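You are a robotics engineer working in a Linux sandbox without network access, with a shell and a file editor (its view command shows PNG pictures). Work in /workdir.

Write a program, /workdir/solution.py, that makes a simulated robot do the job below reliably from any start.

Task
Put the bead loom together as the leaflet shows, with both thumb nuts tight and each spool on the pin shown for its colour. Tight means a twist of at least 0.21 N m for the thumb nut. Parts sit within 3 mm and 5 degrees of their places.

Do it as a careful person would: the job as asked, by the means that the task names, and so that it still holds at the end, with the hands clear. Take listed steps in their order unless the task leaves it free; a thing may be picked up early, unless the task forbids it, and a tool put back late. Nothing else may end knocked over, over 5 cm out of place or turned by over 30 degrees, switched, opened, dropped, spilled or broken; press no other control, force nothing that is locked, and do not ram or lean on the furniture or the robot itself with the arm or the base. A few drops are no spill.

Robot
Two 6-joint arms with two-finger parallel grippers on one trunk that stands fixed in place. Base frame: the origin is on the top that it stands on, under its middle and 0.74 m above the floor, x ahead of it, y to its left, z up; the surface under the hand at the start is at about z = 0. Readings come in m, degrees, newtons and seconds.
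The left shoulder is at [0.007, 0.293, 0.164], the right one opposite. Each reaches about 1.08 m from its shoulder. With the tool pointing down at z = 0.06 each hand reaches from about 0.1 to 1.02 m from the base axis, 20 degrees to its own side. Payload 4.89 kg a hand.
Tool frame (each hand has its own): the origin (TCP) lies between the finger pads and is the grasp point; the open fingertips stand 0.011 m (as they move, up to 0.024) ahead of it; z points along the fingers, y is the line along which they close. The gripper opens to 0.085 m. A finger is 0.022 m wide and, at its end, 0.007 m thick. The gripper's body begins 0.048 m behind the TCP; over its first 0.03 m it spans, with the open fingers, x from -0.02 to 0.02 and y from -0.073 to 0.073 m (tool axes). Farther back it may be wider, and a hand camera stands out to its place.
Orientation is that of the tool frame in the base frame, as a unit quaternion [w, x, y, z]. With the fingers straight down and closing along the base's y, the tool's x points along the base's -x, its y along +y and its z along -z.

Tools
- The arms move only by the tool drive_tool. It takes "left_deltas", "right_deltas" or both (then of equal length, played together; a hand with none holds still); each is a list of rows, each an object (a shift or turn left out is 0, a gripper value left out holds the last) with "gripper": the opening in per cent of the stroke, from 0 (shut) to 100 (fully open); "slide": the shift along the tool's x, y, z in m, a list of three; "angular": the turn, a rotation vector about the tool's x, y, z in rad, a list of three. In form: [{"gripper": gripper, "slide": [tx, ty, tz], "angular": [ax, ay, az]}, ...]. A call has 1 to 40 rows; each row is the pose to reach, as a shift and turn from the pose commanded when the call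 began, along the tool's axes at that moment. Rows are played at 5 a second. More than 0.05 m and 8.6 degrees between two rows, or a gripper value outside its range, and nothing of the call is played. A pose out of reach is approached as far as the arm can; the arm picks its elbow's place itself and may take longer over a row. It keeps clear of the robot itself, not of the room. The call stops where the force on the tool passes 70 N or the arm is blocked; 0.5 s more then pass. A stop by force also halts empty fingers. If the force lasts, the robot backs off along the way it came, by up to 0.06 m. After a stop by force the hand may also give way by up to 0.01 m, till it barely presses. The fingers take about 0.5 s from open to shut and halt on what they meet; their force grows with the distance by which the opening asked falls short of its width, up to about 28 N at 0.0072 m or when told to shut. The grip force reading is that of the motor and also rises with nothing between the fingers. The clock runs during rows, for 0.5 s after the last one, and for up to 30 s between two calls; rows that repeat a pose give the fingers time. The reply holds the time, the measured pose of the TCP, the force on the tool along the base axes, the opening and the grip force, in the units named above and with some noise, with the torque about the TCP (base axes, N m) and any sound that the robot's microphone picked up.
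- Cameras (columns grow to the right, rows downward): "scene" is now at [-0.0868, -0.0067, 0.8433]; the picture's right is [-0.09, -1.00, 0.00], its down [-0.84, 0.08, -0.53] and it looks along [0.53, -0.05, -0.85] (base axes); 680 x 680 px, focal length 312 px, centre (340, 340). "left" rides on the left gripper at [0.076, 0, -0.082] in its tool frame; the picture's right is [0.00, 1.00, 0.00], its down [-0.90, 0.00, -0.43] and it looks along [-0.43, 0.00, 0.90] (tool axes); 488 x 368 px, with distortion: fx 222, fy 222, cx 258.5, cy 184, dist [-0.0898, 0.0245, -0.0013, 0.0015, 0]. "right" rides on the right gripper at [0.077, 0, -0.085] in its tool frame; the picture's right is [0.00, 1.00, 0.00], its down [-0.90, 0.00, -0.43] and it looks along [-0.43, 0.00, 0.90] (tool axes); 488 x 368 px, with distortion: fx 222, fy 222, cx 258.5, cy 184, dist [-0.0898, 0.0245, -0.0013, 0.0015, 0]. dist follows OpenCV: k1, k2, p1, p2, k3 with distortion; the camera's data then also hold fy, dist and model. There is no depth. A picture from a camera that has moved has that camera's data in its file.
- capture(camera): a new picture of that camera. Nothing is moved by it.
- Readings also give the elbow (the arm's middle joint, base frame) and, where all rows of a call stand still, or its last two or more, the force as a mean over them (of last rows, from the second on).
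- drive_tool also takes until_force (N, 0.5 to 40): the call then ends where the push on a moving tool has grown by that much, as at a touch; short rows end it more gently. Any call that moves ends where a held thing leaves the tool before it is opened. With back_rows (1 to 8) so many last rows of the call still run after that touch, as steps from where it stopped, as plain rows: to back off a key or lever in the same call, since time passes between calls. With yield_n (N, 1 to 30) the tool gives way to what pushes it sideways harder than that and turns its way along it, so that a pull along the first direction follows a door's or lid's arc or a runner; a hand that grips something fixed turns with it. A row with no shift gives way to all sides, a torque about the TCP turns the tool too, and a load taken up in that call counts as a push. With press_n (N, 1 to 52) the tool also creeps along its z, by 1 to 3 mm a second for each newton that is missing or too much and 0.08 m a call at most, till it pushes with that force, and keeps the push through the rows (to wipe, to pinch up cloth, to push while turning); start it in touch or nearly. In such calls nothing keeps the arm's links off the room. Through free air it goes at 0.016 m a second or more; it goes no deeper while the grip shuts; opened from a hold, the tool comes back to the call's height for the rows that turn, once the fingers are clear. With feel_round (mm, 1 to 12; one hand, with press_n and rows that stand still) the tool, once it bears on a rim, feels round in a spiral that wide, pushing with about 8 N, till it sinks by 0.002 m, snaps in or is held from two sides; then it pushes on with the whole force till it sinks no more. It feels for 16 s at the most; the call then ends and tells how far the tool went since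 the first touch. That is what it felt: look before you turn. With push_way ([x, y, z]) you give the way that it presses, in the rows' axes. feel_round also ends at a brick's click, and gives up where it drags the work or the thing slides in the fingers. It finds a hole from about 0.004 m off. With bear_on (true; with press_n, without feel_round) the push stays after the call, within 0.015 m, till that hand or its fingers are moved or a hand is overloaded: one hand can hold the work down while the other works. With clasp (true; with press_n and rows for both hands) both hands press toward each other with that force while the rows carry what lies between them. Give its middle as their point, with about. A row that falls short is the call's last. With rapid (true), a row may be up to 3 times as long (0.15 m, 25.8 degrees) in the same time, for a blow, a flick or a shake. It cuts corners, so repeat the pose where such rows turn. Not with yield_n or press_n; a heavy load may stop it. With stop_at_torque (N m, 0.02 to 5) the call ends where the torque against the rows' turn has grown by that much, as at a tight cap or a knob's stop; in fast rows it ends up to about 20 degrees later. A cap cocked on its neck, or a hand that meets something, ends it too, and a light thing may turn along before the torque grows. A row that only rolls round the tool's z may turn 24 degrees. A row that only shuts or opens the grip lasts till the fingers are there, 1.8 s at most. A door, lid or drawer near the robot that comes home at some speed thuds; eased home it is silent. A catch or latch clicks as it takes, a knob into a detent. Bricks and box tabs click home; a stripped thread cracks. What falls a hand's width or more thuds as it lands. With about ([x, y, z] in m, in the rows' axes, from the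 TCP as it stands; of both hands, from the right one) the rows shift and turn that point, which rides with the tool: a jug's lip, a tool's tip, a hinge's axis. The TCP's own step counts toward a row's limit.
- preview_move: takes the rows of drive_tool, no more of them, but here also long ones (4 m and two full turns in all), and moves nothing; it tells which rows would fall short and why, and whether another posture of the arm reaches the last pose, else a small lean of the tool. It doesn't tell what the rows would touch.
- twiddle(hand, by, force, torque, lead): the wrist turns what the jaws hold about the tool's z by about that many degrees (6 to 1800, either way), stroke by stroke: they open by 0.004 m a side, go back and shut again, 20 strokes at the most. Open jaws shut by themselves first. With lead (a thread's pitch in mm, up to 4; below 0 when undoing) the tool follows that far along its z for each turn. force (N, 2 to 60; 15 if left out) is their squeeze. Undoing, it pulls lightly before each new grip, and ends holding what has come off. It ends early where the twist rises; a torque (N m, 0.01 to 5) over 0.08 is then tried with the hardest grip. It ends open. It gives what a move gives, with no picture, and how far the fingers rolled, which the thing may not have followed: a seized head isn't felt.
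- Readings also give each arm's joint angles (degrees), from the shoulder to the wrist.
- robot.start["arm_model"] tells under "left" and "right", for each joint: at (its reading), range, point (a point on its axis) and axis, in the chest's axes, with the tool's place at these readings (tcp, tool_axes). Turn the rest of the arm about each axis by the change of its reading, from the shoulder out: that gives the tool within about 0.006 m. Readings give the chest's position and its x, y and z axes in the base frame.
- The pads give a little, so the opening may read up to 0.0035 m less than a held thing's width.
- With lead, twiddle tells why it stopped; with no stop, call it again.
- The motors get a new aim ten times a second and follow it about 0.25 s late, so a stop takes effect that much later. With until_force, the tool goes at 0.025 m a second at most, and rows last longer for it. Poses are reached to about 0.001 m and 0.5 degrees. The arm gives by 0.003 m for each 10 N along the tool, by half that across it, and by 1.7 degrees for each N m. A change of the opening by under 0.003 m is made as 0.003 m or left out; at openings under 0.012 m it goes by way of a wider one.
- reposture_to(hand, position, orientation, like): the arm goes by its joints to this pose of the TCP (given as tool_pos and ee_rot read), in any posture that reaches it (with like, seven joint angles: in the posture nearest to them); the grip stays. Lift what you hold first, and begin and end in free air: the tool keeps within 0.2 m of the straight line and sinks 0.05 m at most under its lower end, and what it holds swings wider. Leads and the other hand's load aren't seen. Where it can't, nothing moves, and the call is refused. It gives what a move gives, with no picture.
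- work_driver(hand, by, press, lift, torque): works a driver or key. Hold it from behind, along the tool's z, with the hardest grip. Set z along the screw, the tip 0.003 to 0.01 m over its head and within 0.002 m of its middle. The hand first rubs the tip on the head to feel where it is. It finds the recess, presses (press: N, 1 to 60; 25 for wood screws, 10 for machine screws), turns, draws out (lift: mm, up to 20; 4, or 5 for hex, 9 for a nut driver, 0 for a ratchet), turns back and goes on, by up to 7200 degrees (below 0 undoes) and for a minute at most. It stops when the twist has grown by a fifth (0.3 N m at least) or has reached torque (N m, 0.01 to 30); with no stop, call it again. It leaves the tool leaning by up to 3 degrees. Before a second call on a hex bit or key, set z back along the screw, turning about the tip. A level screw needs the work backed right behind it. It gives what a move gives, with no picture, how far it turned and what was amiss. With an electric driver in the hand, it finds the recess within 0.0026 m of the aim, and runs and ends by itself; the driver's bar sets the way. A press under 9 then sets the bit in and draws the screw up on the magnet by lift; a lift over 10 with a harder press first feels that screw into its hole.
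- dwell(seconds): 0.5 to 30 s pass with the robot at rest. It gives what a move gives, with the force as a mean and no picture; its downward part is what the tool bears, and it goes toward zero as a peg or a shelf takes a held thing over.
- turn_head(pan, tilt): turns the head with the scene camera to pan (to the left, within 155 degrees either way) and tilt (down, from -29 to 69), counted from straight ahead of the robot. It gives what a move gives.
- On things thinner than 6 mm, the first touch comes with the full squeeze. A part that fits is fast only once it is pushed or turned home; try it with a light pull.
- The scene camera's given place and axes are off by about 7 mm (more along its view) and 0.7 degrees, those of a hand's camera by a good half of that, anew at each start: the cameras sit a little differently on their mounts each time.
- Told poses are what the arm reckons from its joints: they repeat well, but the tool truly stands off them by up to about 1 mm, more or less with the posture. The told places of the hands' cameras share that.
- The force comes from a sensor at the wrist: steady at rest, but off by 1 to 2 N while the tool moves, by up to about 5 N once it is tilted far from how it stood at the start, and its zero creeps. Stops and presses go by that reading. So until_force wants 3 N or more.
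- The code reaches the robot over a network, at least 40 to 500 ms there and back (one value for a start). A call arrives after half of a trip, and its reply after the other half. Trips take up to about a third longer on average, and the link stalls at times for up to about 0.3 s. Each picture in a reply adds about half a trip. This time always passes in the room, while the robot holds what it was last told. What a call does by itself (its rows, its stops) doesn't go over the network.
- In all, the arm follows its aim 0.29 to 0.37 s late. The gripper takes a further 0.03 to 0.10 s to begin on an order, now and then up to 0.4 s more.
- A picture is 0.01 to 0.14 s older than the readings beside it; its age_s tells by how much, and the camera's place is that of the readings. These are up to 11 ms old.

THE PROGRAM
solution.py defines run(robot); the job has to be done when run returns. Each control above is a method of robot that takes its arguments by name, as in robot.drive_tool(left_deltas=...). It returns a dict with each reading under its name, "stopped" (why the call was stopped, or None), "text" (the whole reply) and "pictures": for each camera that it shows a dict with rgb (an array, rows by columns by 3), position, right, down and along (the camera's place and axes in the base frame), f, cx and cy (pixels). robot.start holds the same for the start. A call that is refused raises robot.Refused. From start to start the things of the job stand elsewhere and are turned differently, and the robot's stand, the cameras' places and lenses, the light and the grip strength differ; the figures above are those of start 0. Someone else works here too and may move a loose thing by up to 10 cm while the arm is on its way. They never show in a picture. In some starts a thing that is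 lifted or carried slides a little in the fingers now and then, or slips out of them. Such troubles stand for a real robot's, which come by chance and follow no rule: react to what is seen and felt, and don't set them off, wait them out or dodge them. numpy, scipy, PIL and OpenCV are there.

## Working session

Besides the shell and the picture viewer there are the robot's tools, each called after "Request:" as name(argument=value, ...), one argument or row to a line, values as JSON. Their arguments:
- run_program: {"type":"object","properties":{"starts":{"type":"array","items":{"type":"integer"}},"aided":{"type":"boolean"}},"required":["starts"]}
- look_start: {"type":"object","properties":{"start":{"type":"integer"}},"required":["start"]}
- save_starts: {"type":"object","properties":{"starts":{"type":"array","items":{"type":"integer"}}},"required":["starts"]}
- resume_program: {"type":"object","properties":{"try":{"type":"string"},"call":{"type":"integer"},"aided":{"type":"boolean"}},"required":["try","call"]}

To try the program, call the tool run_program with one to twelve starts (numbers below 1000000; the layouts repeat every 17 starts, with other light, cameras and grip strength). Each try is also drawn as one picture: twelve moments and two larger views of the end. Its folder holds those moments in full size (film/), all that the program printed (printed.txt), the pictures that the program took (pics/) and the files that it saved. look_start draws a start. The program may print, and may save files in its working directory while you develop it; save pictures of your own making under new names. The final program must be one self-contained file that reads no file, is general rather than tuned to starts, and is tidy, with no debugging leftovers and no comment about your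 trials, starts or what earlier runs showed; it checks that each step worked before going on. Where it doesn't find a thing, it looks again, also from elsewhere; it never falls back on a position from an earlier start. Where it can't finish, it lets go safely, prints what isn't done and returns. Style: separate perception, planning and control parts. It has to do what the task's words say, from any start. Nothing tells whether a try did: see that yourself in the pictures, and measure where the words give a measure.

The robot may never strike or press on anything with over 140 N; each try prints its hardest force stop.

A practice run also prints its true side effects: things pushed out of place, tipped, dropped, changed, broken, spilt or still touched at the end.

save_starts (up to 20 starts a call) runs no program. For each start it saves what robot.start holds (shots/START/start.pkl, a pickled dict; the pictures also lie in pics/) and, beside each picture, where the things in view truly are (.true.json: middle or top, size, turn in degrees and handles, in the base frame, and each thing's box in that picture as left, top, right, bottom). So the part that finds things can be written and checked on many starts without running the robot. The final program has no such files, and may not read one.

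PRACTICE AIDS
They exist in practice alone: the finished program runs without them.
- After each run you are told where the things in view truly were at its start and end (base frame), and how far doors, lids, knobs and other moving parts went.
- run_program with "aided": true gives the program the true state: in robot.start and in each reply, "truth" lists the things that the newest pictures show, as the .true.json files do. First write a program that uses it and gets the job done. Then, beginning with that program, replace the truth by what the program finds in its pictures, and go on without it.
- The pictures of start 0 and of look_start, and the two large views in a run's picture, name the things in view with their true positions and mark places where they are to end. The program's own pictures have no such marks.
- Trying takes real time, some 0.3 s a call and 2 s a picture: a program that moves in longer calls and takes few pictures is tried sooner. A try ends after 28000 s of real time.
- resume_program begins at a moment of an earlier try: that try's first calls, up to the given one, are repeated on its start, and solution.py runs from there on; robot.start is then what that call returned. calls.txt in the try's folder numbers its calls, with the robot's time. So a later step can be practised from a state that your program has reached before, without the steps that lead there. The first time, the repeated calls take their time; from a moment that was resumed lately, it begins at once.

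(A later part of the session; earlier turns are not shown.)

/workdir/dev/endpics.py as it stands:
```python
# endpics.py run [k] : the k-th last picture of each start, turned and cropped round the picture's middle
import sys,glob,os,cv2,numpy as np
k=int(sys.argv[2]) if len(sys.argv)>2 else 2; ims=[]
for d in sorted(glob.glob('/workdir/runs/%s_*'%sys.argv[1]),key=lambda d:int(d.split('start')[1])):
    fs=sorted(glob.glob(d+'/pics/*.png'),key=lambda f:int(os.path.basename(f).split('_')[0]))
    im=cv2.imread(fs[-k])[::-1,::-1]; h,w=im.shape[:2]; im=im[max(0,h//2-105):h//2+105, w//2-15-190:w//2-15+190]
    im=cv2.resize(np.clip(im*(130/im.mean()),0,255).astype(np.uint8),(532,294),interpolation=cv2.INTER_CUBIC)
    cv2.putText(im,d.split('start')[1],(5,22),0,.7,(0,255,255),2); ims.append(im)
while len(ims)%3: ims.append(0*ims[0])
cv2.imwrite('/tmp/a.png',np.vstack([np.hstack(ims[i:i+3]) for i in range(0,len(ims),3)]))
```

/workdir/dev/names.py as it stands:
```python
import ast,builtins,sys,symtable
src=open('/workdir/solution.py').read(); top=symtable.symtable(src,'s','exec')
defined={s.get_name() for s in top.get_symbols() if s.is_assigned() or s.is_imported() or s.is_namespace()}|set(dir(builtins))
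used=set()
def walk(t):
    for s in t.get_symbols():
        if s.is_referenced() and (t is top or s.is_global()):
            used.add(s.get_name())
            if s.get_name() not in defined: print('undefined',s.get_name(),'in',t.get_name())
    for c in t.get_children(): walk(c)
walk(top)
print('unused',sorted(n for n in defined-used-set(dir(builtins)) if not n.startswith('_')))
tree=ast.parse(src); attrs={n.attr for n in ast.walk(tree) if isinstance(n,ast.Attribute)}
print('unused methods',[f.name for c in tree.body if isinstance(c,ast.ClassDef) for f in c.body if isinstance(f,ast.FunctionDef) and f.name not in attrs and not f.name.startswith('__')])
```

```bash
cd /workdir; cat dev/build.sh; grep -n "LEAST_TWIST" src/*.py; grep -n "def wring" -A60 src/g_job.py | head -150
```

```text
#!/bin/bash
# build.sh [extra file appended]
cd /workdir; cat src/*.py $@ > solution.py; python3 -c "import ast;ast.parse(open('/workdir/solution.py').read())" && wc -l solution.py
src/g_job.py:13:SQUEEZE, NUT_HEIGHT, NUT_WIDTH, STROKE_ANGLE, LEAST_TWIST = 0.011, 0.016, 0.0276, 33, 0.21
src/g_job.py:238:        while abs(arm.opening - NUT_WIDTH) < 0.003 and turned < STROKE_ANGLE and twists[-1] < 2 * LEAST_TWIST:
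src/g_job.py:268:            tight = sorted(twists)[-2] > LEAST_TWIST + max(0.12 - 0.01 * stiff, 0.03)
232:    def wring(self, arm, middle):
233-        """One stroke on a nut, while bearing down so that the bed stays put. Returns the greatest steady twist."""
234-        arm.slide(middle @ turn(Z, -STROKE_ANGLE / 2))
235-        idle, level = arm.reading("torque")[2], arm.pose[2, 3]
236-        arm.grip(0)
237-        twists, turned = [0.0], 0
238-        while abs(arm.opening - NUT_WIDTH) < 0.003 and turned < STROKE_ANGLE and twists[-1] < 2 * LEAST_TWIST:
239-            step = min(3 if twists[-1] > 0.07 else 6, STROKE_ANGLE - turned)
240-            stopped = arm.play([arm.aim @ turn(Z, step * share) for share in (1 / 3, 2 / 3, 1)], press_n=9)
241-            if stopped or arm.pose[2, 3] < level - 0.0045:
242-                break
243-            twists.append(arm.reading("torque")[2] - idle)
244-            turned += step
245-        arm.grip(NUT_WIDTH + 0.009)
246-        arm.aim = arm.pose
247-        return max(twists) if turned else None
248-
249-    def tighten(self, arm, seated):
250-        """Turns a nut in short strokes, with the fingers in line with the bed, till it has stood the twist in two grips.
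251-
252-        The margin asked for shrinks if the fingers keep slipping on the nut.
253-        """
254-        point = seated[:3, 3] + (0.006 + tip_reach(NUT_WIDTH)) * Z
255-        middle = min((hand_pose(point, heading(self.scene.bed.pose[:3, 1]) + half) for half in (0, 180)),
256-                     key=lambda pose: abs(arm.chain.posture(pose)[5]))
257-        self.travel(arm, withdrawn(middle, 0.06), NUT_WIDTH + 0.009)
258-        arm.slide(withdrawn(middle, 0.02))
259-        if arm.feel_to(middle, 5, 3 * MM) > 3 * MM:
260-            arm.slide(withdrawn(middle, 0.06))
261-            raise Mishap("the fingers met something on the way to a nut", point)
262-        twists, tight = [0.0], False
263-        for _ in range(90):
264-            twists.append(self.wring(arm, middle))
265-            if twists[-1] is None:
266-                break
267-            stiff = sum(twist > 0.15 for twist in twists)
268-            tight = sorted(twists)[-2] > LEAST_TWIST + max(0.12 - 0.01 * stiff, 0.03)
269-            if tight or stiff > 14:
270-                break
271-        arm.slide(middle)
272-        arm.slide(withdrawn(middle, 0.06))
273-        if not tight:
274-            raise Mishap("a nut does not come tight", point)
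275-
276-
277-# ======================================================================================================
278-# The job
279-# ======================================================================================================
280-
281-class Job(Worker):
282-    """Works through the leaflet's steps, and looks afresh after whatever goes wrong."""
283-
284-    def __init__(self, robot):
285-        super().__init__(robot)
286-        self.reviewed, self.lost = np.zeros(3), set()
287-
288-    def get_bearings(self):
289-        for arm in self.arms:
290-            place = arm.aim[:3, 3]
291-            ready = shift(*(np.clip(place, (0.36, -0.45, 0.29), (0.39, 0.45, 1)) - place)) @ arm.aim
292-            postures = np.linspace(arm.chain.posture(arm.aim), arm.chain.posture(ready), 12)
```

```bash
cd /workdir; dev/build.sh; python3 dev/names.py; grep -n -i "trace\|debug\|truth\|open(\|TODO\|start [0-9]" solution.py | head; grep -c "print(" solution.py; rm -rf /tmp/src_026; cp -r src /tmp/src_026
```

```text
2271 solution.py
unused ['run']
unused methods []
2
```

Request:
run_program(
  starts=[102,103,104,105,106,107,108,109,110,111,112,113],
)

```text
start 102: the program ran to its end; ended at 959 s after 514 calls; force stops 0; side effects: none; picture: runs/026_start102/film.png
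truly, at the start (base frame, m): loom bed middle [0.289, -0.037, 0.024], turned -97.0 degrees; end frame middle [0.349, 0.228, 0.044], turned 87.0 degrees; warp roller middle [0.214, 0.333, 0.02], turned 92.0 degrees; spring comb middle [0.335, 0.38, 0.025], turned -90.0 degrees; thread spool middle [0.224, 0.284, 0.027], turned -96.0 degrees; end frame middle [0.335, -0.292, 0.044], turned 0.0 degrees; warp roller middle [0.335, -0.384, 0.021], turned -90.0 degrees; spring comb middle [0.335, -0.45, 0.025], turned -90.0 degrees; thread spool middle [0.223, -0.335, 0.027], turned -90.0 degrees; bead dish middle [0.213, -0.393, 0.019], turned -166.0 degrees; thumb nut middle [0.223, 0.205, 0.017], turned 90.0 degrees; thumb nut middle [0.255, -0.29, 0.017], turned 90.0 degrees; leaflet middle [0.52, -0.035, 0.133], turned -90.0 degrees; parts board middle [0.295, -0.36, 0.009], turned -90.0 degrees
truly, at the end (base frame, m): loom bed middle [0.289, -0.037, 0.024], turned -98.0 degrees; end frame middle [0.305, 0.076, 0.053], turned 83.0 degrees; warp roller middle [0.309, 0.107, 0.068], turned 83.0 degrees; spring comb middle [0.306, 0.083, 0.088], turned -97.0 degrees; thread spool middle [0.32, -0.08, 0.036], turned -129.0 degrees; end frame middle [0.274, -0.152, 0.053], turned -98.0 degrees; warp roller middle [0.27, -0.183, 0.068], turned -98.0 degrees; spring comb middle [0.273, -0.158, 0.088], turned -98.0 degrees; thread spool middle [0.331, -0.005, 0.036], turned 79.0 degrees; bead dish middle [0.265, -0.034, 0.028], turned -54.0 degrees; thumb nut middle [0.301, 0.047, 0.036], turned 142.0 degrees; thumb nut middle [0.278, -0.122, 0.036], turned -30.0 degrees; parts board middle [0.295, -0.36, 0.009], turned -90.0 degrees; parts board middle [0.295,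 0.289, 0.009], turned -90.0 degrees; leaflet middle [0.52, -0.035, 0.133], turned -90.0 degrees
The loom is put together.

start 103: the program ran to its end; ended at 1051 s after 538 calls; force stops 0; side effects: none; picture: runs/026_start103/film.png
truly, at the start (base frame, m): loom bed middle [0.222, -0.025, 0.024], turned -82.0 degrees; end frame middle [0.335, 0.222, 0.044], turned 0.0 degrees; warp roller middle [0.335, 0.314, 0.021], turned -90.0 degrees; spring comb middle [0.335, 0.38, 0.025], turned -90.0 degrees; thread spool middle [0.243, 0.338, 0.027], turned -112.0 degrees; end frame middle [0.335, -0.292, 0.044], turned 0.0 degrees; warp roller middle [0.335, -0.384, 0.021], turned -90.0 degrees; spring comb middle [0.335, -0.45, 0.025], turned -90.0 degrees; thread spool middle [0.25, -0.321, 0.027], turned -50.0 degrees; thumb nut middle [0.251, 0.201, 0.017], turned 166.0 degrees; thumb nut middle [0.202, -0.264, 0.017], turned 121.0 degrees; leaflet middle [0.525, -0.035, 0.133], turned -90.0 degrees; parts board middle [0.295, -0.36, 0.009], turned -90.0 degrees
truly, at the end (base frame, m): loom bed middle [0.229, -0.033, 0.024], turned -85.0 degrees; end frame middle [0.219, 0.081, 0.053], turned 95.0 degrees; warp roller middle [0.217, 0.112, 0.068], turned 95.0 degrees; spring comb middle [0.219, 0.087, 0.088], turned -85.0 degrees; thread spool middle [0.268, -0.068, 0.036], turned -166.0 degrees; end frame middle [0.239, -0.148, 0.053], turned -85.0 degrees; warp roller middle [0.242, -0.179, 0.068], turned -85.0 degrees; spring comb middle [0.239, -0.155, 0.088], turned 95.0 degrees; thread spool middle [0.262, 0.007, 0.036], turned 15.0 degrees; bead dish middle [0.205, -0.036, 0.028], turned -146.0 degrees; thumb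 nut middle [0.221, 0.051, 0.036], turned -127.0 degrees; thumb nut middle [0.236, -0.118, 0.036], turned 99.0 degrees; parts board middle [0.295, -0.36, 0.009], turned -90.0 degrees; parts board middle [0.295, 0.29, 0.009], turned -90.0 degrees; leaflet middle [0.525, -0.035, 0.133], turned -90.0 degrees; club t-shirt middle [0.241, 0.739, 0.04], its own corners (two of the hem, then the upper outer ends) [[0.23, 0.775, 0.006], [0.216, 0.751, 0.006], [0.26, 0.667, 0.005], [0.176, 0.842, 0.005]], the middle of its top edge [0.269, 0.796, 0.008], 19% lying open
The loom is put together.

start 104: the program ran to its end; ended at 822 s after 460 calls; force stops 0; side effects: none; picture: runs/026_start104/film.png
truly, at the start (base frame, m): loom bed middle [0.27, 0.01, 0.024], turned -110.0 degrees; end frame middle [0.385, 0.272, 0.044], turned 0.0 degrees; warp roller middle [0.385, 0.364, 0.021], turned -90.0 degrees; spring comb middle [0.385, 0.43, 0.025], turned -90.0 degrees; thread spool middle [0.264, 0.275, 0.027], turned -75.0 degrees; end frame middle [0.385, -0.242, 0.044], turned 0.0 degrees; warp roller middle [0.385, -0.334, 0.021], turned -90.0 degrees; spring comb middle [0.385, -0.4, 0.025], turned -90.0 degrees; thread spool middle [0.261, -0.311, 0.027], turned 119.0 degrees; bead dish middle [0.279, -0.372, 0.019], turned -90.0 degrees; thumb nut middle [0.279, 0.38, 0.017], turned 75.0 degrees; thumb nut middle [0.298, -0.213, 0.017], turned 21.0 degrees; leaflet middle [0.577, 0.009, 0.133], turned -89.0 degrees; parts board middle [0.345, -0.31, 0.009], turned -90.0 degrees; parts board middle [0.345, 0.34, 0.009], turned -90.0 degrees
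truly, at the end (base frame, m): loom bed middle [0.273, 0.008, 0.024], turned -111.0 degrees; end frame middle [0.314, 0.115, 0.053], turned 69.0 degrees; warp roller middle [0.327, 0.144, 0.068], turned -111.0 degrees; spring comb middle [0.317, 0.122, 0.088], turned -111.0 degrees; thread spool middle [0.292, -0.041, 0.036], turned 175.0 degrees; end frame middle [0.232, -0.099, 0.053], turned -111.0 degrees; warp roller middle [0.22, -0.129, 0.068], turned 69.0 degrees; spring comb middle [0.23, -0.106, 0.088], turned -111.0 degrees; thread spool middle [0.319, 0.03, 0.036], turned -37.0 degrees; bead dish middle [0.25, 0.017, 0.028], turned 91.0 degrees; thumb nut middle [0.303, 0.087, 0.036], turned -5.0 degrees; thumb nut middle [0.242, -0.071, 0.036], turned -35.0 degrees; parts board middle [0.345, 0.34, 0.009], turned -90.0 degrees; parts board middle [0.345, -0.31, 0.009], turned -90.0 degrees
The loom is put together.

start 105: the program ran to its end; ended at 949 s after 456 calls; force stops 0; side effects: none; picture: runs/026_start105/film.png
truly, at the start (base frame, m): loom bed middle [0.281, 0.016, 0.024], turned -53.0 degrees; end frame middle [0.406, 0.291, 0.044], turned -99.0 degrees; spring comb middle [0.385, 0.43, 0.025], turned -90.0 degrees; thread spool middle [0.243, 0.317, 0.027], turned -55.0 degrees; end frame middle [0.378, -0.26, 0.044], turned -3.0 degrees; warp roller middle [0.373, -0.351, 0.021], turned -93.0 degrees; spring comb middle [0.369, -0.417, 0.025], turned -93.0 degrees; thread spool middle [0.263, -0.296, 0.027], turned -93.0 degrees; bead dish middle [0.265, -0.383, 0.019], turned -93.0 degrees; thumb nut middle [0.309, 0.228, 0.017], turned 32.0 degrees; thumb nut middle [0.267, -0.236, 0.017], turned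 87.0 degrees; leaflet middle [0.575, -0.024, 0.133], turned -91.0 degrees; parts board middle [0.334, -0.325, 0.009], turned -93.0 degrees
truly, at the end (base frame, m): loom bed middle [0.281, 0.018, 0.024], turned -54.0 degrees; end frame middle [0.213, 0.111, 0.053], turned 125.0 degrees; warp roller middle [0.195, 0.137, 0.068], turned -55.0 degrees; spring comb middle [0.209, 0.117, 0.088], turned -55.0 degrees; thread spool middle [0.332, 0.008, 0.036], turned -155.0 degrees; end frame middle [0.348, -0.075, 0.053], turned -54.0 degrees; warp roller middle [0.367, -0.101, 0.068], turned -54.0 degrees; spring comb middle [0.352, -0.08, 0.088], turned -54.0 degrees; thread spool middle [0.287, 0.069, 0.036], turned -166.0 degrees; bead dish middle [0.26, 0.004, 0.028], turned -6.0 degrees; thumb nut middle [0.231, 0.087, 0.036], turned -146.0 degrees; thumb nut middle [0.33, -0.051, 0.036], turned 4.0 degrees; parts board middle [0.345, 0.34, 0.009], turned -90.0 degrees; parts board middle [0.334, -0.325, 0.009], turned -93.0 degrees
The loom is put together.

start 106: the program ran to its end; ended at 1138 s after 506 calls; force stops 0; side effects: none; picture: runs/026_start106/film.png
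truly, at the start (base frame, m): loom bed middle [0.171, 0.065, 0.024], turned 104.0 degrees; end frame middle [0.286, 0.322, 0.044], turned 0.0 degrees; warp roller middle [0.286, 0.414, 0.021], turned -90.0 degrees; spring comb middle [0.286, 0.48, 0.025], turned -90.0 degrees; thread spool middle [0.184, 0.46, 0.027], turned 97.0 degrees; end frame middle [0.285, -0.192, 0.044], turned 0.0 degrees; warp roller middle [0.285, -0.284, 0.021], turned -90.0 degrees; spring comb middle [0.285, -0.35, 0.025], turned -90.0 degrees; thread spool middle [0.16, -0.225, 0.027], turned -72.0 degrees; bead dish middle [0.179, -0.322, 0.019], turned -90.0 degrees; thumb nut middle [0.312, 0.198, 0.008], turned 123.0 degrees; thumb nut middle [0.191, -0.16, 0.017], turned -55.0 degrees; leaflet middle [0.47, 0.065, 0.133], turned -90.0 degrees; parts board middle [0.246, 0.39, 0.009], turned -90.0 degrees; parts board middle [0.245, -0.26, 0.009], turned -90.0 degrees
truly, at the end (base frame, m): loom bed middle [0.172, 0.067, 0.024], turned 102.0 degrees; end frame middle [0.148, 0.18, 0.053], turned 102.0 degrees; warp roller middle [0.141, 0.211, 0.068], turned 102.0 degrees; spring comb middle [0.146, 0.186, 0.088], turned -78.0 degrees; thread spool middle [0.13, 0.097, 0.036], turned 9.0 degrees; end frame middle [0.197, -0.045, 0.053], turned -78.0 degrees; warp roller middle [0.203, -0.076, 0.068], turned -78.0 degrees; spring comb middle [0.198, -0.052, 0.088], turned 102.0 degrees; thread spool middle [0.146, 0.023, 0.036], turned -150.0 degrees; bead dish middle [0.196, 0.073, 0.028], turned 128.0 degrees; thumb nut middle [0.154, 0.15, 0.036], turned -75.0 degrees; thumb nut middle [0.19, -0.016, 0.036], turned 44.0 degrees; parts board middle [0.246, 0.39, 0.009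], turned -90.0 degrees; parts board middle [0.245, -0.26, 0.009], turned -90.0 degrees; leaflet middle [0.47, 0.065, 0.133], turned -90.0 degrees
The loom is put together.

start 107: the program ran to its end; ended at 891 s after 484 calls; force stops 0; side effects: none; picture: runs/026_start107/film.png
truly, at the start (base frame, m): loom bed middle [0.33, -0.045, 0.024], turned -86.0 degrees; end frame middle [0.445, 0.226, 0.044], turned 56.0 degrees; warp roller middle [0.342, 0.302, 0.021], turned -12.0 degrees; spring comb middle [0.435, 0.38, 0.025], turned -90.0 degrees; thread spool middle [0.476, 0.114, 0.018], turned -26.0 degrees; end frame middle [0.435, -0.292, 0.044], turned 0.0 degrees; warp roller middle [0.435, -0.384, 0.021], turned -90.0 degrees; spring comb middle [0.435, -0.45, 0.025], turned -90.0 degrees; thread spool middle [0.347, -0.356, 0.027], turned 86.0 degrees; bead dish middle [0.329, -0.422, 0.019], turned -90.0 degrees; thumb nut middle [0.342, 0.201, 0.017], turned 135.0 degrees; thumb nut middle [0.306, -0.279, 0.017], turned 86.0 degrees; leaflet middle [0.62, -0.035, 0.133], turned -90.0 degrees; parts board middle [0.395, -0.36, 0.009], turned -90.0 degrees; parts board middle [0.395, 0.29, 0.009], turned -90.0 degrees
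truly, at the end (base frame, m): loom bed middle [0.332, -0.049, 0.024], turned -87.0 degrees; end frame middle [0.327, 0.065, 0.053], turned 92.0 degrees; warp roller middle [0.327, 0.096, 0.068], turned -88.0 degrees; spring comb middle [0.327, 0.072, 0.088], turned -88.0 degrees; thread spool middle [0.369, -0.086, 0.036], turned -121.0 degrees; end frame middle [0.337, -0.164, 0.053], turned -88.0 degrees; warp roller middle [0.339, -0.196, 0.068], turned -88.0 degrees; spring comb middle [0.338, -0.171, 0.088], turned -88.0 degrees; thread spool middle [0.366, -0.01, 0.036], turned -47.0 degrees; bead dish middle [0.308, -0.051, 0.028], turned -132.0 degrees; thumb nut middle [0.328, 0.036, 0.036], turned -156.0 degrees; thumb nut middle [0.336, -0.134, 0.036], turned -26.0 degrees; parts board middle [0.395, -0.36, 0.009], turned -90.0 degrees; parts board middle [0.395, 0.29, 0.009], turned -90.0 degrees; club t-shirt middle [0.342, 0.739, 0.04], its own corners (two of the hem, then the upper outer ends) [[0.33, 0.775, 0.006], [0.316, 0.751, 0.006], [0.361, 0.667, 0.005], [0.276, 0.841, 0.005]], the middle of its top edge [0.369, 0.796, 0.008], 19% lying open
The loom is put together.

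start 108: the program ran to its end; ended at 923 s after 445 calls; force stops 0; side effects: none; picture: runs/026_start108/film.png
truly, at the start (base frame, m): loom bed middle [0.268, -0.026, 0.024], turned -94.0 degrees; end frame middle [0.335, 0.222, 0.044], turned 0.0 degrees; warp roller middle [0.335, 0.314, 0.021], turned -90.0 degrees; spring comb middle [0.335, 0.38, 0.025], turned -90.0 degrees; thread spool middle [0.191, 0.357, 0.027], turned 172.0 degrees; end frame middle [0.359, -0.281, 0.044], turned -81.0 degrees; warp roller middle [0.335, -0.384, 0.021], turned -90.0 degrees; spring comb middle [0.335, -0.45, 0.025], turned -90.0 degrees; thread spool middle [0.226, -0.353, 0.027], turned -102.0 degrees; bead dish middle [0.229, -0.422, 0.019], turned -90.0 degrees; thumb nut middle [0.196, 0.263, 0.017], turned 167.0 degrees; thumb nut middle [0.207, -0.242, 0.017], turned -127.0 degrees; leaflet middle [0.529, -0.032, 0.133], turned -89.0 degrees; parts board middle [0.295, -0.36, 0.009], turned -90.0 degrees; parts board middle [0.295, 0.29, 0.009], turned -90.0 degrees
truly, at the end (base frame, m): loom bed middle [0.271, -0.022, 0.024], turned -95.0 degrees; end frame middle [0.281, 0.093, 0.053], turned 85.0 degrees; warp roller middle [0.284, 0.125, 0.068], turned -94.0 degrees; spring comb middle [0.281, 0.1, 0.088], turned -94.0 degrees; thread spool middle [0.304, -0.062, 0.036], turned -13.0 degrees; end frame middle [0.262, -0.136, 0.053], turned -95.0 degrees; warp roller middle [0.259, -0.167, 0.068], turned -95.0 degrees; spring comb middle [0.261, -0.143, 0.088], turned -95.0 degrees; thread spool middle [0.31, 0.013, 0.036], turned 73.0 degrees; bead dish middle [0.247, -0.019, 0.028], turned 70.0 degrees; thumb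 nut middle [0.278, 0.063, 0.036], turned 100.0 degrees; thumb nut middle [0.264, -0.106, 0.036], turned -100.0 degrees; parts board middle [0.295, -0.36, 0.009], turned -90.0 degrees; parts board middle [0.295, 0.29, 0.009], turned -90.0 degrees; leaflet middle [0.529, -0.032, 0.133], turned -89.0 degrees; club t-shirt middle [0.241, 0.739, 0.04], its own corners (two of the hem, then the upper outer ends) [[0.23, 0.775, 0.006], [0.216, 0.751, 0.006], [0.26, 0.667, 0.005], [0.176, 0.842, 0.005]], the middle of its top edge [0.269, 0.796, 0.008], 19% lying open
The loom is put together.

start 109: the program ran to its end; ended at 1075 s after 507 calls; force stops 0; side effects: none; picture: runs/026_start109/film.png
truly, at the start (base frame, m): loom bed middle [0.232, -0.035, 0.024], turned -87.0 degrees; end frame middle [0.285, 0.222, 0.044], turned 0.0 degrees; warp roller middle [0.285, 0.314, 0.021], turned -90.0 degrees; spring comb middle [0.285, 0.38, 0.025], turned -90.0 degrees; thread spool middle [0.18, 0.324, 0.027], turned 76.0 degrees; end frame middle [0.286, -0.292, 0.044], turned 0.0 degrees; warp roller middle [0.322, -0.425, 0.02], turned 94.0 degrees; spring comb middle [0.286, -0.45, 0.025], turned -90.0 degrees; thread spool middle [0.196, -0.359, 0.027], turned -113.0 degrees; bead dish middle [0.18, -0.422, 0.019], turned -90.0 degrees; thumb nut middle [0.15, 0.256, 0.017], turned 135.0 degrees; thumb nut middle [0.188, -0.287, 0.017], turned -178.0 degrees; leaflet middle [0.481, -0.022, 0.133], turned -90.0 degrees; parts board middle [0.246, -0.36, 0.009], turned -90.0 degrees
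truly, at the end (base frame, m): loom bed middle [0.243, -0.029, 0.024], turned -90.0 degrees; end frame middle [0.244, 0.086, 0.053], turned 90.0 degrees; warp roller middle [0.245, 0.117, 0.068], turned 90.0 degrees; spring comb middle [0.245, 0.092, 0.088], turned 90.0 degrees; thread spool middle [0.278, -0.067, 0.036], turned -123.0 degrees; end frame middle [0.242, -0.144, 0.053], turned -90.0 degrees; warp roller middle [0.243, -0.175, 0.068], turned 90.0 degrees; spring comb middle [0.242, -0.151, 0.088], turned 89.0 degrees; thread spool middle [0.28, 0.009, 0.036], turned 82.0 degrees; bead dish middle [0.219, -0.028, 0.028], turned -180.0 degrees; thumb nut middle [0.243, 0.056, 0.036], turned -8.0 degrees; thumb nut middle [0.242, -0.114, 0.036], turned 148.0 degrees; parts board middle [0.247, -0.36, 0.009], turned -90.0 degrees; parts board middle [0.245, 0.29, 0.009], turned -90.0 degrees; leaflet middle [0.481, -0.022, 0.133], turned -90.0 degrees
The loom is put together.

start 110: the program ran to its end; ended at 958 s after 463 calls; force stops 0; side effects: none; picture: runs/026_start110/film.png
truly, at the start (base frame, m): loom bed middle [0.281, -0.074, 0.024], turned -89.0 degrees; end frame middle [0.383, 0.182, 0.044], turned 1.0 degrees; warp roller middle [0.273, 0.272, 0.02], turned 89.0 degrees; spring comb middle [0.38, 0.34, 0.025], turned -89.0 degrees; thread spool middle [0.308, 0.313, 0.027], turned 3.0 degrees; end frame middle [0.385, -0.342, 0.044], turned 0.0 degrees; warp roller middle [0.385, -0.434, 0.021], turned -90.0 degrees; spring comb middle [0.385, -0.5, 0.025], turned -90.0 degrees; thread spool middle [0.3, -0.403, 0.027], turned -101.0 degrees; bead dish middle [0.273, -0.46, 0.019], turned 76.0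 degrees; thumb nut middle [0.42, 0.071, 0.008], turned 79.0 degrees; thumb nut middle [0.25, -0.305, 0.017], turned 134.0 degrees; leaflet middle [0.574, -0.079, 0.133], turned -90.0 degrees; parts board middle [0.341, 0.249, 0.009], turned -89.0 degrees; parts board middle [0.345, -0.41, 0.009], turned -90.0 degrees
truly, at the end (base frame, m): loom bed middle [0.282, -0.076, 0.024], turned -90.0 degrees; end frame middle [0.281, 0.039, 0.053], turned 90.0 degrees; warp roller middle [0.281, 0.071, 0.068], turned -90.0 degrees; spring comb middle [0.282, 0.045, 0.088], turned -90.0 degrees; thread spool middle [0.318, -0.114, 0.036], turned -88.0 degrees; end frame middle [0.283, -0.191, 0.053], turned -90.0 degrees; warp roller middle [0.283, -0.222, 0.068], turned -90.0 degrees; spring comb middle [0.283, -0.198, 0.088], turned -90.0 degrees; thread spool middle [0.317, -0.038, 0.036], turned 153.0 degrees; bead dish middle [0.257, -0.076, 0.028], turned 110.0 degrees; thumb nut middle [0.281, 0.009, 0.036], turned 138.0 degrees; thumb nut middle [0.282, -0.161, 0.036], turned 149.0 degrees; parts board middle [0.346, -0.411, 0.009], turned -90.0 degrees; parts board middle [0.341, 0.249, 0.009], turned -89.0 degrees; club t-shirt middle [0.292, 0.689, 0.04], its own corners (two of the hem, then the upper outer ends) [[0.28, 0.725, 0.006], [0.266, 0.701, 0.006], [0.31, 0.617, 0.005], [0.226, 0.792, 0.005]], the middle of its top edge [0.319, 0.746, 0.008], 19% lying open; leaflet middle [0.574, -0.079, 0.133], turned -90.0 degrees
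The loom is put together.

start 111: the program ran to its end; ended at 910 s after 442 calls; force stops 0; side effects: none; picture: runs/026_start111/film.png
truly, at the start (base frame, m): loom bed middle [0.27, 0.053, 0.024], turned -84.0 degrees; end frame middle [0.335, 0.322, 0.044], turned 0.0 degrees; warp roller middle [0.335, 0.414, 0.021], turned -90.0 degrees; spring comb middle [0.335, 0.48, 0.025], turned -90.0 degrees; thread spool middle [0.23, 0.421, 0.027], turned 160.0 degrees; end frame middle [0.371, -0.215, 0.044], turned -172.0 degrees; warp roller middle [0.331, -0.289, 0.021], turned -87.0 degrees; spring comb middle [0.335, -0.355, 0.025], turned -87.0 degrees; thread spool middle [0.381, -0.072, 0.018], turned 48.0 degrees; thumb nut middle [0.228, 0.331, 0.017], turned -103.0 degrees; thumb nut middle [0.225, -0.195, 0.017], turned -61.0 degrees; leaflet middle [0.52, 0.065, 0.133], turned -90.0 degrees; parts board middle [0.289, -0.268, 0.009], turned -87.0 degrees; parts board middle [0.295, 0.39, 0.009], turned -90.0 degrees
truly, at the end (base frame, m): loom bed middle [0.273, 0.054, 0.024], turned -85.0 degrees; end frame middle [0.263, 0.168, 0.053], turned 95.0 degrees; warp roller middle [0.26, 0.2, 0.068], turned -85.0 degrees; spring comb middle [0.263, 0.176, 0.088], turned 95.0 degrees; thread spool middle [0.313, 0.02, 0.036], turned -29.0 degrees; end frame middle [0.284, -0.061, 0.053], turned -84.0 degrees; warp roller middle [0.287, -0.093, 0.068], turned -85.0 degrees; spring comb middle [0.285, -0.068, 0.088], turned -84.0 degrees; thread spool middle [0.306, 0.095, 0.036], turned 164.0 degrees; bead dish middle [0.25, 0.051, 0.028], turned -61.0 degrees; thumb nut middle [0.266, 0.138, 0.036], turned -162.0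 degrees; thumb nut middle [0.281, -0.031, 0.036], turned 155.0 degrees; parts board middle [0.295, 0.39, 0.009], turned -90.0 degrees; parts board middle [0.29, -0.268, 0.009], turned -87.0 degrees; leaflet middle [0.52, 0.065, 0.133], turned -90.0 degrees
The loom is put together.

start 112: the program ran to its end; ended at 1218 s after 577 calls; force stops 0; side effects: none; picture: runs/026_start112/film.png
truly, at the start (base frame, m): loom bed middle [0.321, -0.095, 0.024], turned 94.0 degrees; end frame middle [0.423, 0.173, 0.044], turned 169.0 degrees; warp roller middle [0.432, 0.263, 0.021], turned -89.0 degrees; spring comb middle [0.431, 0.329, 0.025], turned -89.0 degrees; thread spool middle [0.346, 0.307, 0.027], turned 49.0 degrees; end frame middle [0.435, -0.342, 0.044], turned 0.0 degrees; warp roller middle [0.438, -0.47, 0.021], turned -87.0 degrees; spring comb middle [0.435, -0.5, 0.025], turned -90.0 degrees; thread spool middle [0.357, -0.381, 0.027], turned 79.0 degrees; bead dish middle [0.329, -0.472, 0.019], turned -90.0 degrees; thumb nut middle [0.313, 0.246, 0.017], turned 6.0 degrees; thumb nut middle [0.349, -0.322, 0.017], turned 111.0 degrees; leaflet middle [0.621, -0.036, 0.133], turned -91.0 degrees; parts board middle [0.395, -0.41, 0.009], turned -90.0 degrees; parts board middle [0.393, 0.238, 0.009], turned -89.0 degrees
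truly, at the end (base frame, m): loom bed middle [0.329, -0.098, 0.024], turned 92.0 degrees; end frame middle [0.324, 0.018, 0.053], turned 92.0 degrees; warp roller middle [0.324, 0.049, 0.068], turned 92.0 degrees; spring comb middle [0.335, -0.219, 0.088], turned -88.0 degrees; thread spool middle [0.292, -0.061, 0.036], turned 94.0 degrees; end frame middle [0.334, -0.213, 0.053], turned -88.0 degrees; warp roller middle [0.336, -0.244, 0.068], turned -88.0 degrees; spring comb middle [0.324, 0.024, 0.088], turned -88.0 degrees; thread spool middle [0.295, -0.137, 0.036], turned 169.0 degrees; bead dish middle [0.353, -0.096, 0.028], turned 11.0 degrees; thumb nut middle [0.325, -0.013, 0.036], turned 69.0 degrees; thumb nut middle [0.332, -0.183, 0.036], turned -7.0 degrees; parts board middle [0.395, -0.41, 0.009], turned -90.0 degrees; parts board middle [0.393, 0.245, 0.009], turned -89.0 degrees
The loom is put together.

start 113: the program ran to its end; ended at 843 s after 453 calls; force stops 0; side effects: none; picture: runs/026_start113/film.png
truly, at the start (base frame, m): loom bed middle [0.237, -0.039, 0.024], turned -94.0 degrees; end frame middle [0.341, 0.237, 0.044], turned -65.0 degrees; warp roller middle [0.194, 0.356, 0.02], turned 55.0 degrees; spring comb middle [0.335, 0.38, 0.025], turned -90.0 degrees; thread spool middle [0.347, 0.124, 0.018], turned 129.0 degrees; end frame middle [0.335, -0.292, 0.044], turned 0.0 degrees; warp roller middle [0.335, -0.384, 0.021], turned -90.0 degrees; spring comb middle [0.335, -0.45, 0.025], turned -90.0 degrees; thumb nut middle [0.195, 0.213, 0.017], turned -156.0 degrees; thumb nut middle [0.223, -0.275, 0.017], turned 90.0 degrees; leaflet middle [0.524, -0.067, 0.133], turned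 -88.0 degrees; parts board middle [0.295, -0.36, 0.009], turned -90.0 degrees; parts board middle [0.295, 0.29, 0.009], turned -90.0 degrees
truly, at the end (base frame, m): loom bed middle [0.237, -0.034, 0.024], turned -94.0 degrees; end frame middle [0.245, 0.08, 0.053], turned 86.0 degrees; warp roller middle [0.248, 0.111, 0.068], turned -94.0 degrees; spring comb middle [0.246, 0.086, 0.088], turned -94.0 degrees; thread spool middle [0.27, -0.074, 0.036], turned 35.0 degrees; end frame middle [0.229, -0.149, 0.053], turned -94.0 degrees; warp roller middle [0.227, -0.181, 0.068], turned -94.0 degrees; spring comb middle [0.229, -0.156, 0.088], turned 86.0 degrees; thread spool middle [0.276, 0.001, 0.036], turned -115.0 degrees; bead dish middle [0.212, -0.032, 0.028], turned 102.0 degrees; thumb nut middle [0.243, 0.05, 0.036], turned -116.0 degrees; thumb nut middle [0.231, -0.119, 0.036], turned 115.0 degrees; parts board middle [0.295, -0.359, 0.009], turned -90.0 degrees; parts board middle [0.295, 0.29, 0.009], turned -90.0 degrees; leaflet middle [0.524, -0.067, 0.133], turned -88.0 degrees; club t-shirt middle [0.242, 0.739, 0.04], its own corners (two of the hem, then the upper outer ends) [[0.23, 0.775, 0.006], [0.216, 0.751, 0.006], [0.261, 0.667, 0.005], [0.176, 0.841, 0.005]], the middle of its top edge [0.269, 0.796, 0.008], 19% lying open
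The loom is put together.
```

```bash
cd /workdir; python3 dev/endpics.py 026; cat dev/final.py | head -60; ls runs/026_start102 | head -20
```

```text
import sys,glob,pickle,numpy as np
P={'end frame':[(115,0,53)],'thumb nut':[(85,0,36)],'warp roller':[(147,0,68)],'spring comb':[(122,0,88)],'thread spool':[(38,36,36)],'bead dish':[(0,-24.5,28)]}
for d in sorted(glob.glob('/workdir/runs/%s_*'%sys.argv[1])):
    L=pickle.load(open(d+'/looks.pkl','rb'))[-3:]; T={(t['name'],*np.round(t['centre'],2)):t for l in L for t in l['truth']}
    bed=[t for t in T.values() if t['name']=='loom bed'][0]; a=np.radians(bed['yaw']); R=np.array([[np.cos(a),np.sin(a),0],[-np.sin(a),np.cos(a),0],[0,0,1]]); w={}
    for t in T.values():
        if t['name'] in P:
            q=R@(np.array(t['centre'])-(*bed['centre'][:2],0))*1000; q[0]=abs(q[0]); e=np.linalg.norm(q-P[t['name']][0]); w[t['name']]=max(w.get(t['name'],(0,0)),(round(e,1),t['tilt']))
    print(d[-3:],len(T),{k.split()[1]:(float(v[0]),v[1]) for k,v in w.items()})
calls.txt
film
film.png
pics
printed.txt
solution.py
```

View /tmp/a.png

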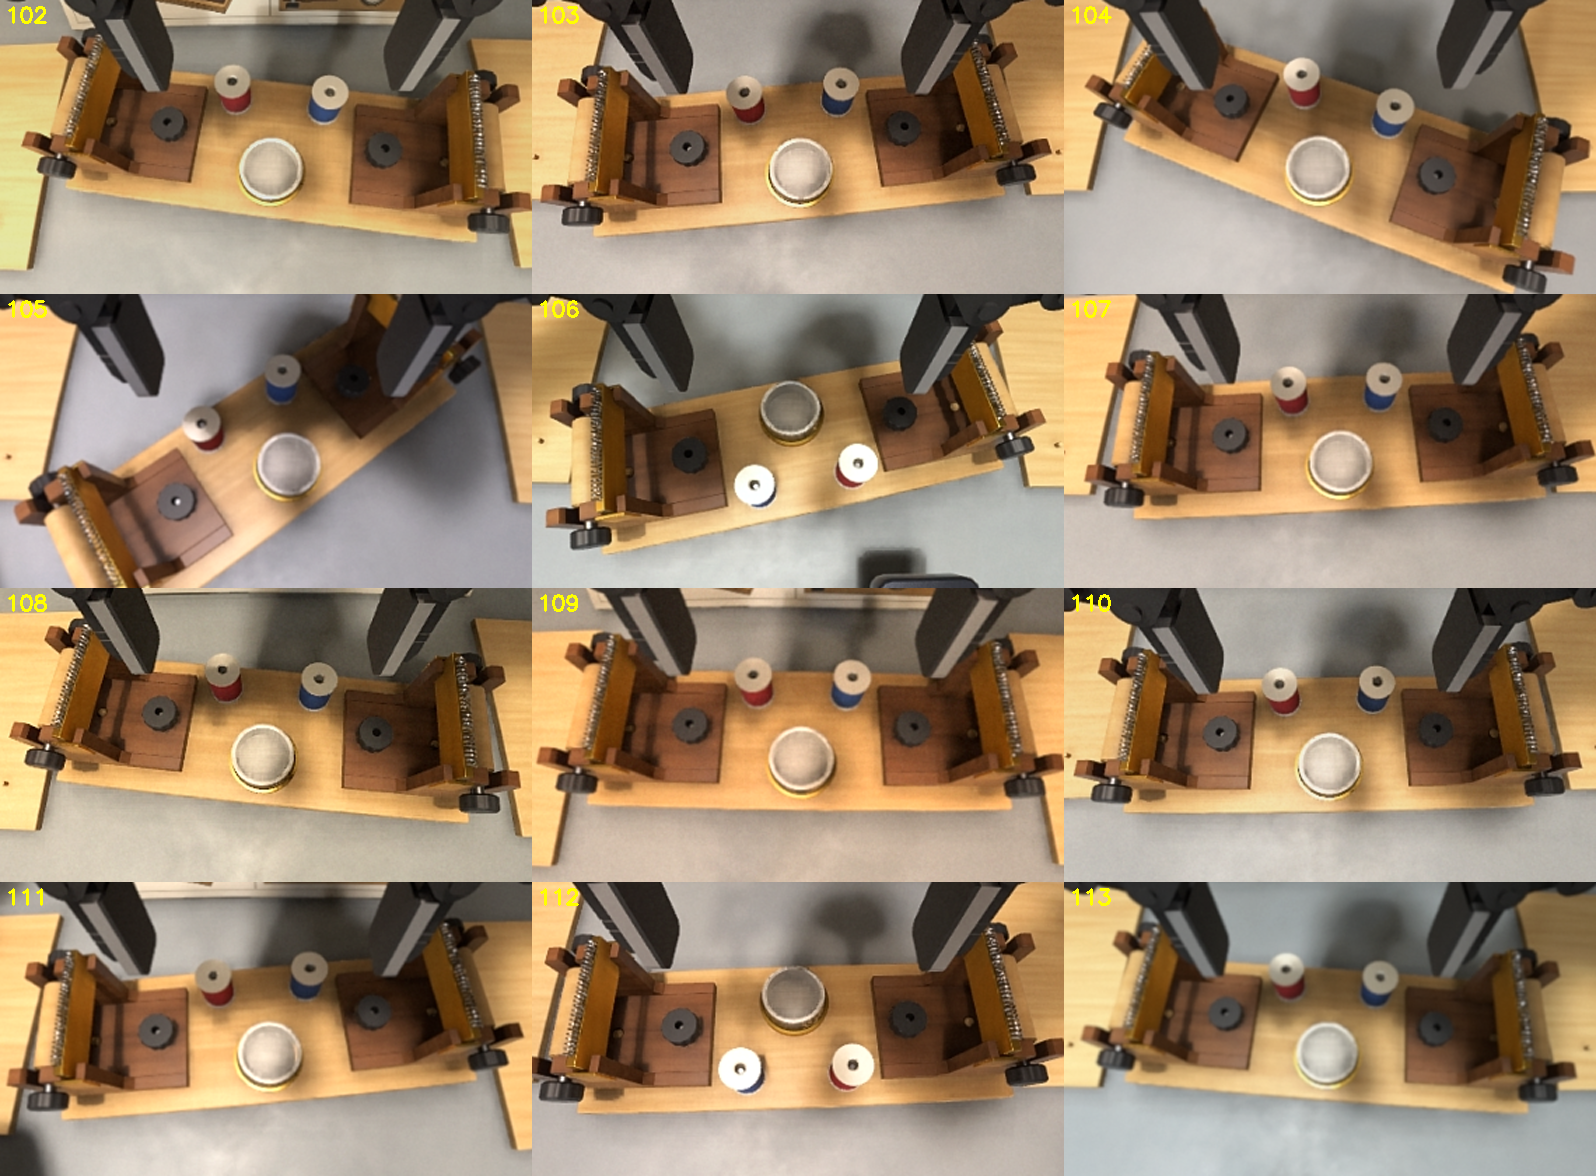

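```bash
cd /workdir; cat runs/026_start112/printed.txt | head; head -5 runs/026_start112/calls.txt | cut -c1-250; grep -c twiddle runs/026_start*/calls.txt; sed -n 275,520p src/g_job.py
```

```text
The loom is put together.
1 1.7 s drive_tool
2 3.3 s drive_tool
3 3.7 s preview_move
4 5.5 s drive_tool
5 5.9 s preview_move
runs/026_start102/calls.txt:0
runs/026_start103/calls.txt:0
runs/026_start104/calls.txt:0
runs/026_start105/calls.txt:0
runs/026_start106/calls.txt:0
runs/026_start107/calls.txt:0
runs/026_start108/calls.txt:0
runs/026_start109/calls.txt:0
runs/026_start110/calls.txt:0
runs/026_start111/calls.txt:0
runs/026_start112/calls.txt:0
runs/026_start113/calls.txt:0


# ======================================================================================================
# The job
# ======================================================================================================

class Job(Worker):
    """Works through the leaflet's steps, and looks afresh after whatever goes wrong."""

    def __init__(self, robot):
        super().__init__(robot)
        self.reviewed, self.lost = np.zeros(3), set()

    def get_bearings(self):
        for arm in self.arms:
            place = arm.aim[:3, 3]
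            ready = shift(*(np.clip(place, (0.36, -0.45, 0.29), (0.39, 0.45, 1)) - place)) @ arm.aim
            postures = np.linspace(arm.chain.posture(arm.aim), arm.chain.posture(ready), 12)
            with contextlib.suppress(Mishap):
                arm.follow([[arm.chain.pose(posture) for posture in postures]], STROKE)
        views = []
        for sidestep in (0.0, 0.04, -0.04):
            views += self.survey(sidestep)
            scene = Scene(views, [arm.mount for arm in self.arms]) if len(views) > 3 else None
            if scene and scene.sure:
                scene.search(views)
                self.scene = scene
                return
        raise Mishap("the bed or the leaflet cannot be made out")

    def review(self, place):
        """Looks at a place from all round, with the arm in use unless the place is far over on the other side."""
        arm = self.active if self.active.outward * place[1] > -0.12 else self.other(self.active)
        self.scene.revise(self.look_round(arm, place), place)
        self.reviewed = place

    def part_for(self, seat):
        """Of the loose parts of the seat's kind, the one on its side; looks all over if there is none."""
        for sidestep in (0.0, 0.05, -0.05):
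            if seat.part is None and not self.scene.loose(seat.kind):
                self.scene.revise(self.survey(sidestep))
        side = np.sign(seat.pose[1, 3] - self.scene.bed.pose[1, 3])
        return max(self.scene.loose(seat.kind), key=lambda part: side * part.middle[1], default=None)

    def move_part(self, part, seats):
        """Brings a part into one of the seats with one hand. Returns the part and the seat, or None if no grasp suits both."""
        options = []
        for arm in self.nearest_arms(part.middle):
            if not options or options[0][0] > 3:
                transfer = plan_transfer(self.space(arm), part, seats, arm.shunned)
                options += [(transfer.cost + 2 * len(options), arm, transfer)] if transfer else []
        if not options:
            return None
        _, arm, transfer = min(options, key=lambda option: option[0])
        self.take(arm, part, transfer)
        return self.put(arm, transfer.put, transfer.seat), transfer.seat

    def turn_over(self, part, seats):
        """Brings a part into one of the seats by way of both hands. Returns the same."""
        for arm in self.nearest_arms(part.middle):
            transfers = plan_handover([self.space(arm), self.space(self.other(arm))], part, seats, arm.shunned)
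            if transfers:
                first, second = transfers
                self.take(arm, part, first)
                self.hand_over(arm, first.put, second)
                return self.put(self.active, second.put, second.seat), second.seat
        return None

    def draw_out(self, part):
        """Drags a part out of a cramped place and looks where it has got to. Returns whether there was a way."""
        for arm in self.nearest_arms(part.middle):
            drag = plan_drag(self.space(arm), part)
            if drag:
                self.drag(arm, part, *drag)
                self.review(part.middle)
                return True
        return False

    def fetch(self, part, seat):
        """Brings a part into its seat; or, where no grasp suits both places, to a place from which one will."""
        moved = self.move_part(part, [seat])
        if moved:
            return self.check(self.active, *moved)
        if np.linalg.norm((part.middle - self.reviewed)[:2]) > 0.04:
            return self.review(part.middle)
        for seats in stopovers(part, self.scene.visible):
            if self.move_part(part, seats) or self.turn_over(part, seats):
                return None
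        if not self.draw_out(part):
            raise Mishap(f"the {part.kind} cannot be gripped where it lies", part.middle)
        return None

    def check(self, arm, part, seat):
        """Makes sure from two sides that a part which was just let go sits in its seat."""
        views = [self.look(arm)] + self.look_across(arm, part, arm.pose)
        self.scene.track(views, seat)
        if not self.scene.sits(part, seat, views):
            raise Mishap(f"the {part.kind} did not stay as it was set down", part.middle)
        seat.part = part
        self.scene.reseat()
        for each in self.arms:
            each.shunned.clear()

    def screw_on(self, seat):
        arm, nut = self.active, seat.part.moved(raised(seat.pose, -seat.thread))
        self.spin_down(arm, nut.pose)
        others = [body for body in self.scene.visible if body is not seat.part]
        fit([self.look(arm)], [loosened(nut, spread((2, 2, 1), 0.1))], others, reaches=(6, 4, 2, 1.5))
        self.tighten(arm, shift(*nut.pose[:2, 3], seat.pose[2, 3] - seat.thread))
        seat.tight = True
        self.scene.refit_loom([self.look(arm)])

    def fill(self, seat):
        seat.tries += 1
        part = self.part_for(seat)
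        if seat.part is None and part is None:
            self.lost.add(seat.kind)
        elif seat.part is None:
            self.fetch(part, seat)
        if seat.part and seat.thread:
            self.screw_on(seat)

    def empty_hand(self, arm):
        """Gets rid of the load after a mishap: on the table if it is still held."""
        for _ in range(2):
            if arm.holding:
                with contextlib.suppress(Mishap):
                    self.lay_aside(arm)
        if arm.holding:
            arm.feel_to(raised(arm.pose, -arm.held.bottom - 0.005), 4, 3 * MM)
            self.let_go(arm, arm.opening + 0.01)
        arm.load = None

    def recover(self, mishap):
        with contextlib.suppress(Mishap):
            self.empty_hand(self.active)
        if mishap.place is not None:
            self.review(mishap.place)

    def next_seat(self):
        """Of the first step that is still open, the seat that is handiest for the arm in use; None if none is left."""
        def handiness(seat):
            parts = self.scene.loose(seat.kind) if KIT.count(seat.kind) == 1 else []
            return self.active.outward * (parts[0].middle[1] if parts else seat.pose[1, 3])

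        for step in self.scene.steps:
            seats = [seat for seat in step if not seat.done and seat.tries < TRIES and seat.host.part
                     and (seat.part or seat.kind not in self.lost or self.scene.loose(seat.kind))]
            if seats:
                return max(seats, key=handiness)
        return None

    def assemble(self):
        inspected = False
        for _ in range(ROUNDS):
            seat = self.next_seat()
            if seat is None and inspected:
                return
            inspected = seat is None
            try:
                if seat:
                    self.fill(seat)
                else:
                    self.review(self.scene.bed.middle)
            except Mishap as mishap:
                self.recover(mishap)

    def stand_clear(self):
        for arm in self.arms:
            with contextlib.suppress(Mishap):
                self.empty_hand(arm)
                if mismatch(arm.pose, arm.park) > 0.01:
                    self.travel(arm, arm.park, STROKE)


def run(robot):
    job = Job(robot)
    try:
        job.get_bearings()
        job.assemble()
    except Mishap as mishap:
        print(f"Giving up: {mishap}")
    job.stand_clear()
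    undone = [seat.name for seat in job.scene.seats if not seat.done] if job.scene else ["the whole loom"]
    print("Not done: " + ", ".join(undone) if undone else "The loom is put together.")
```

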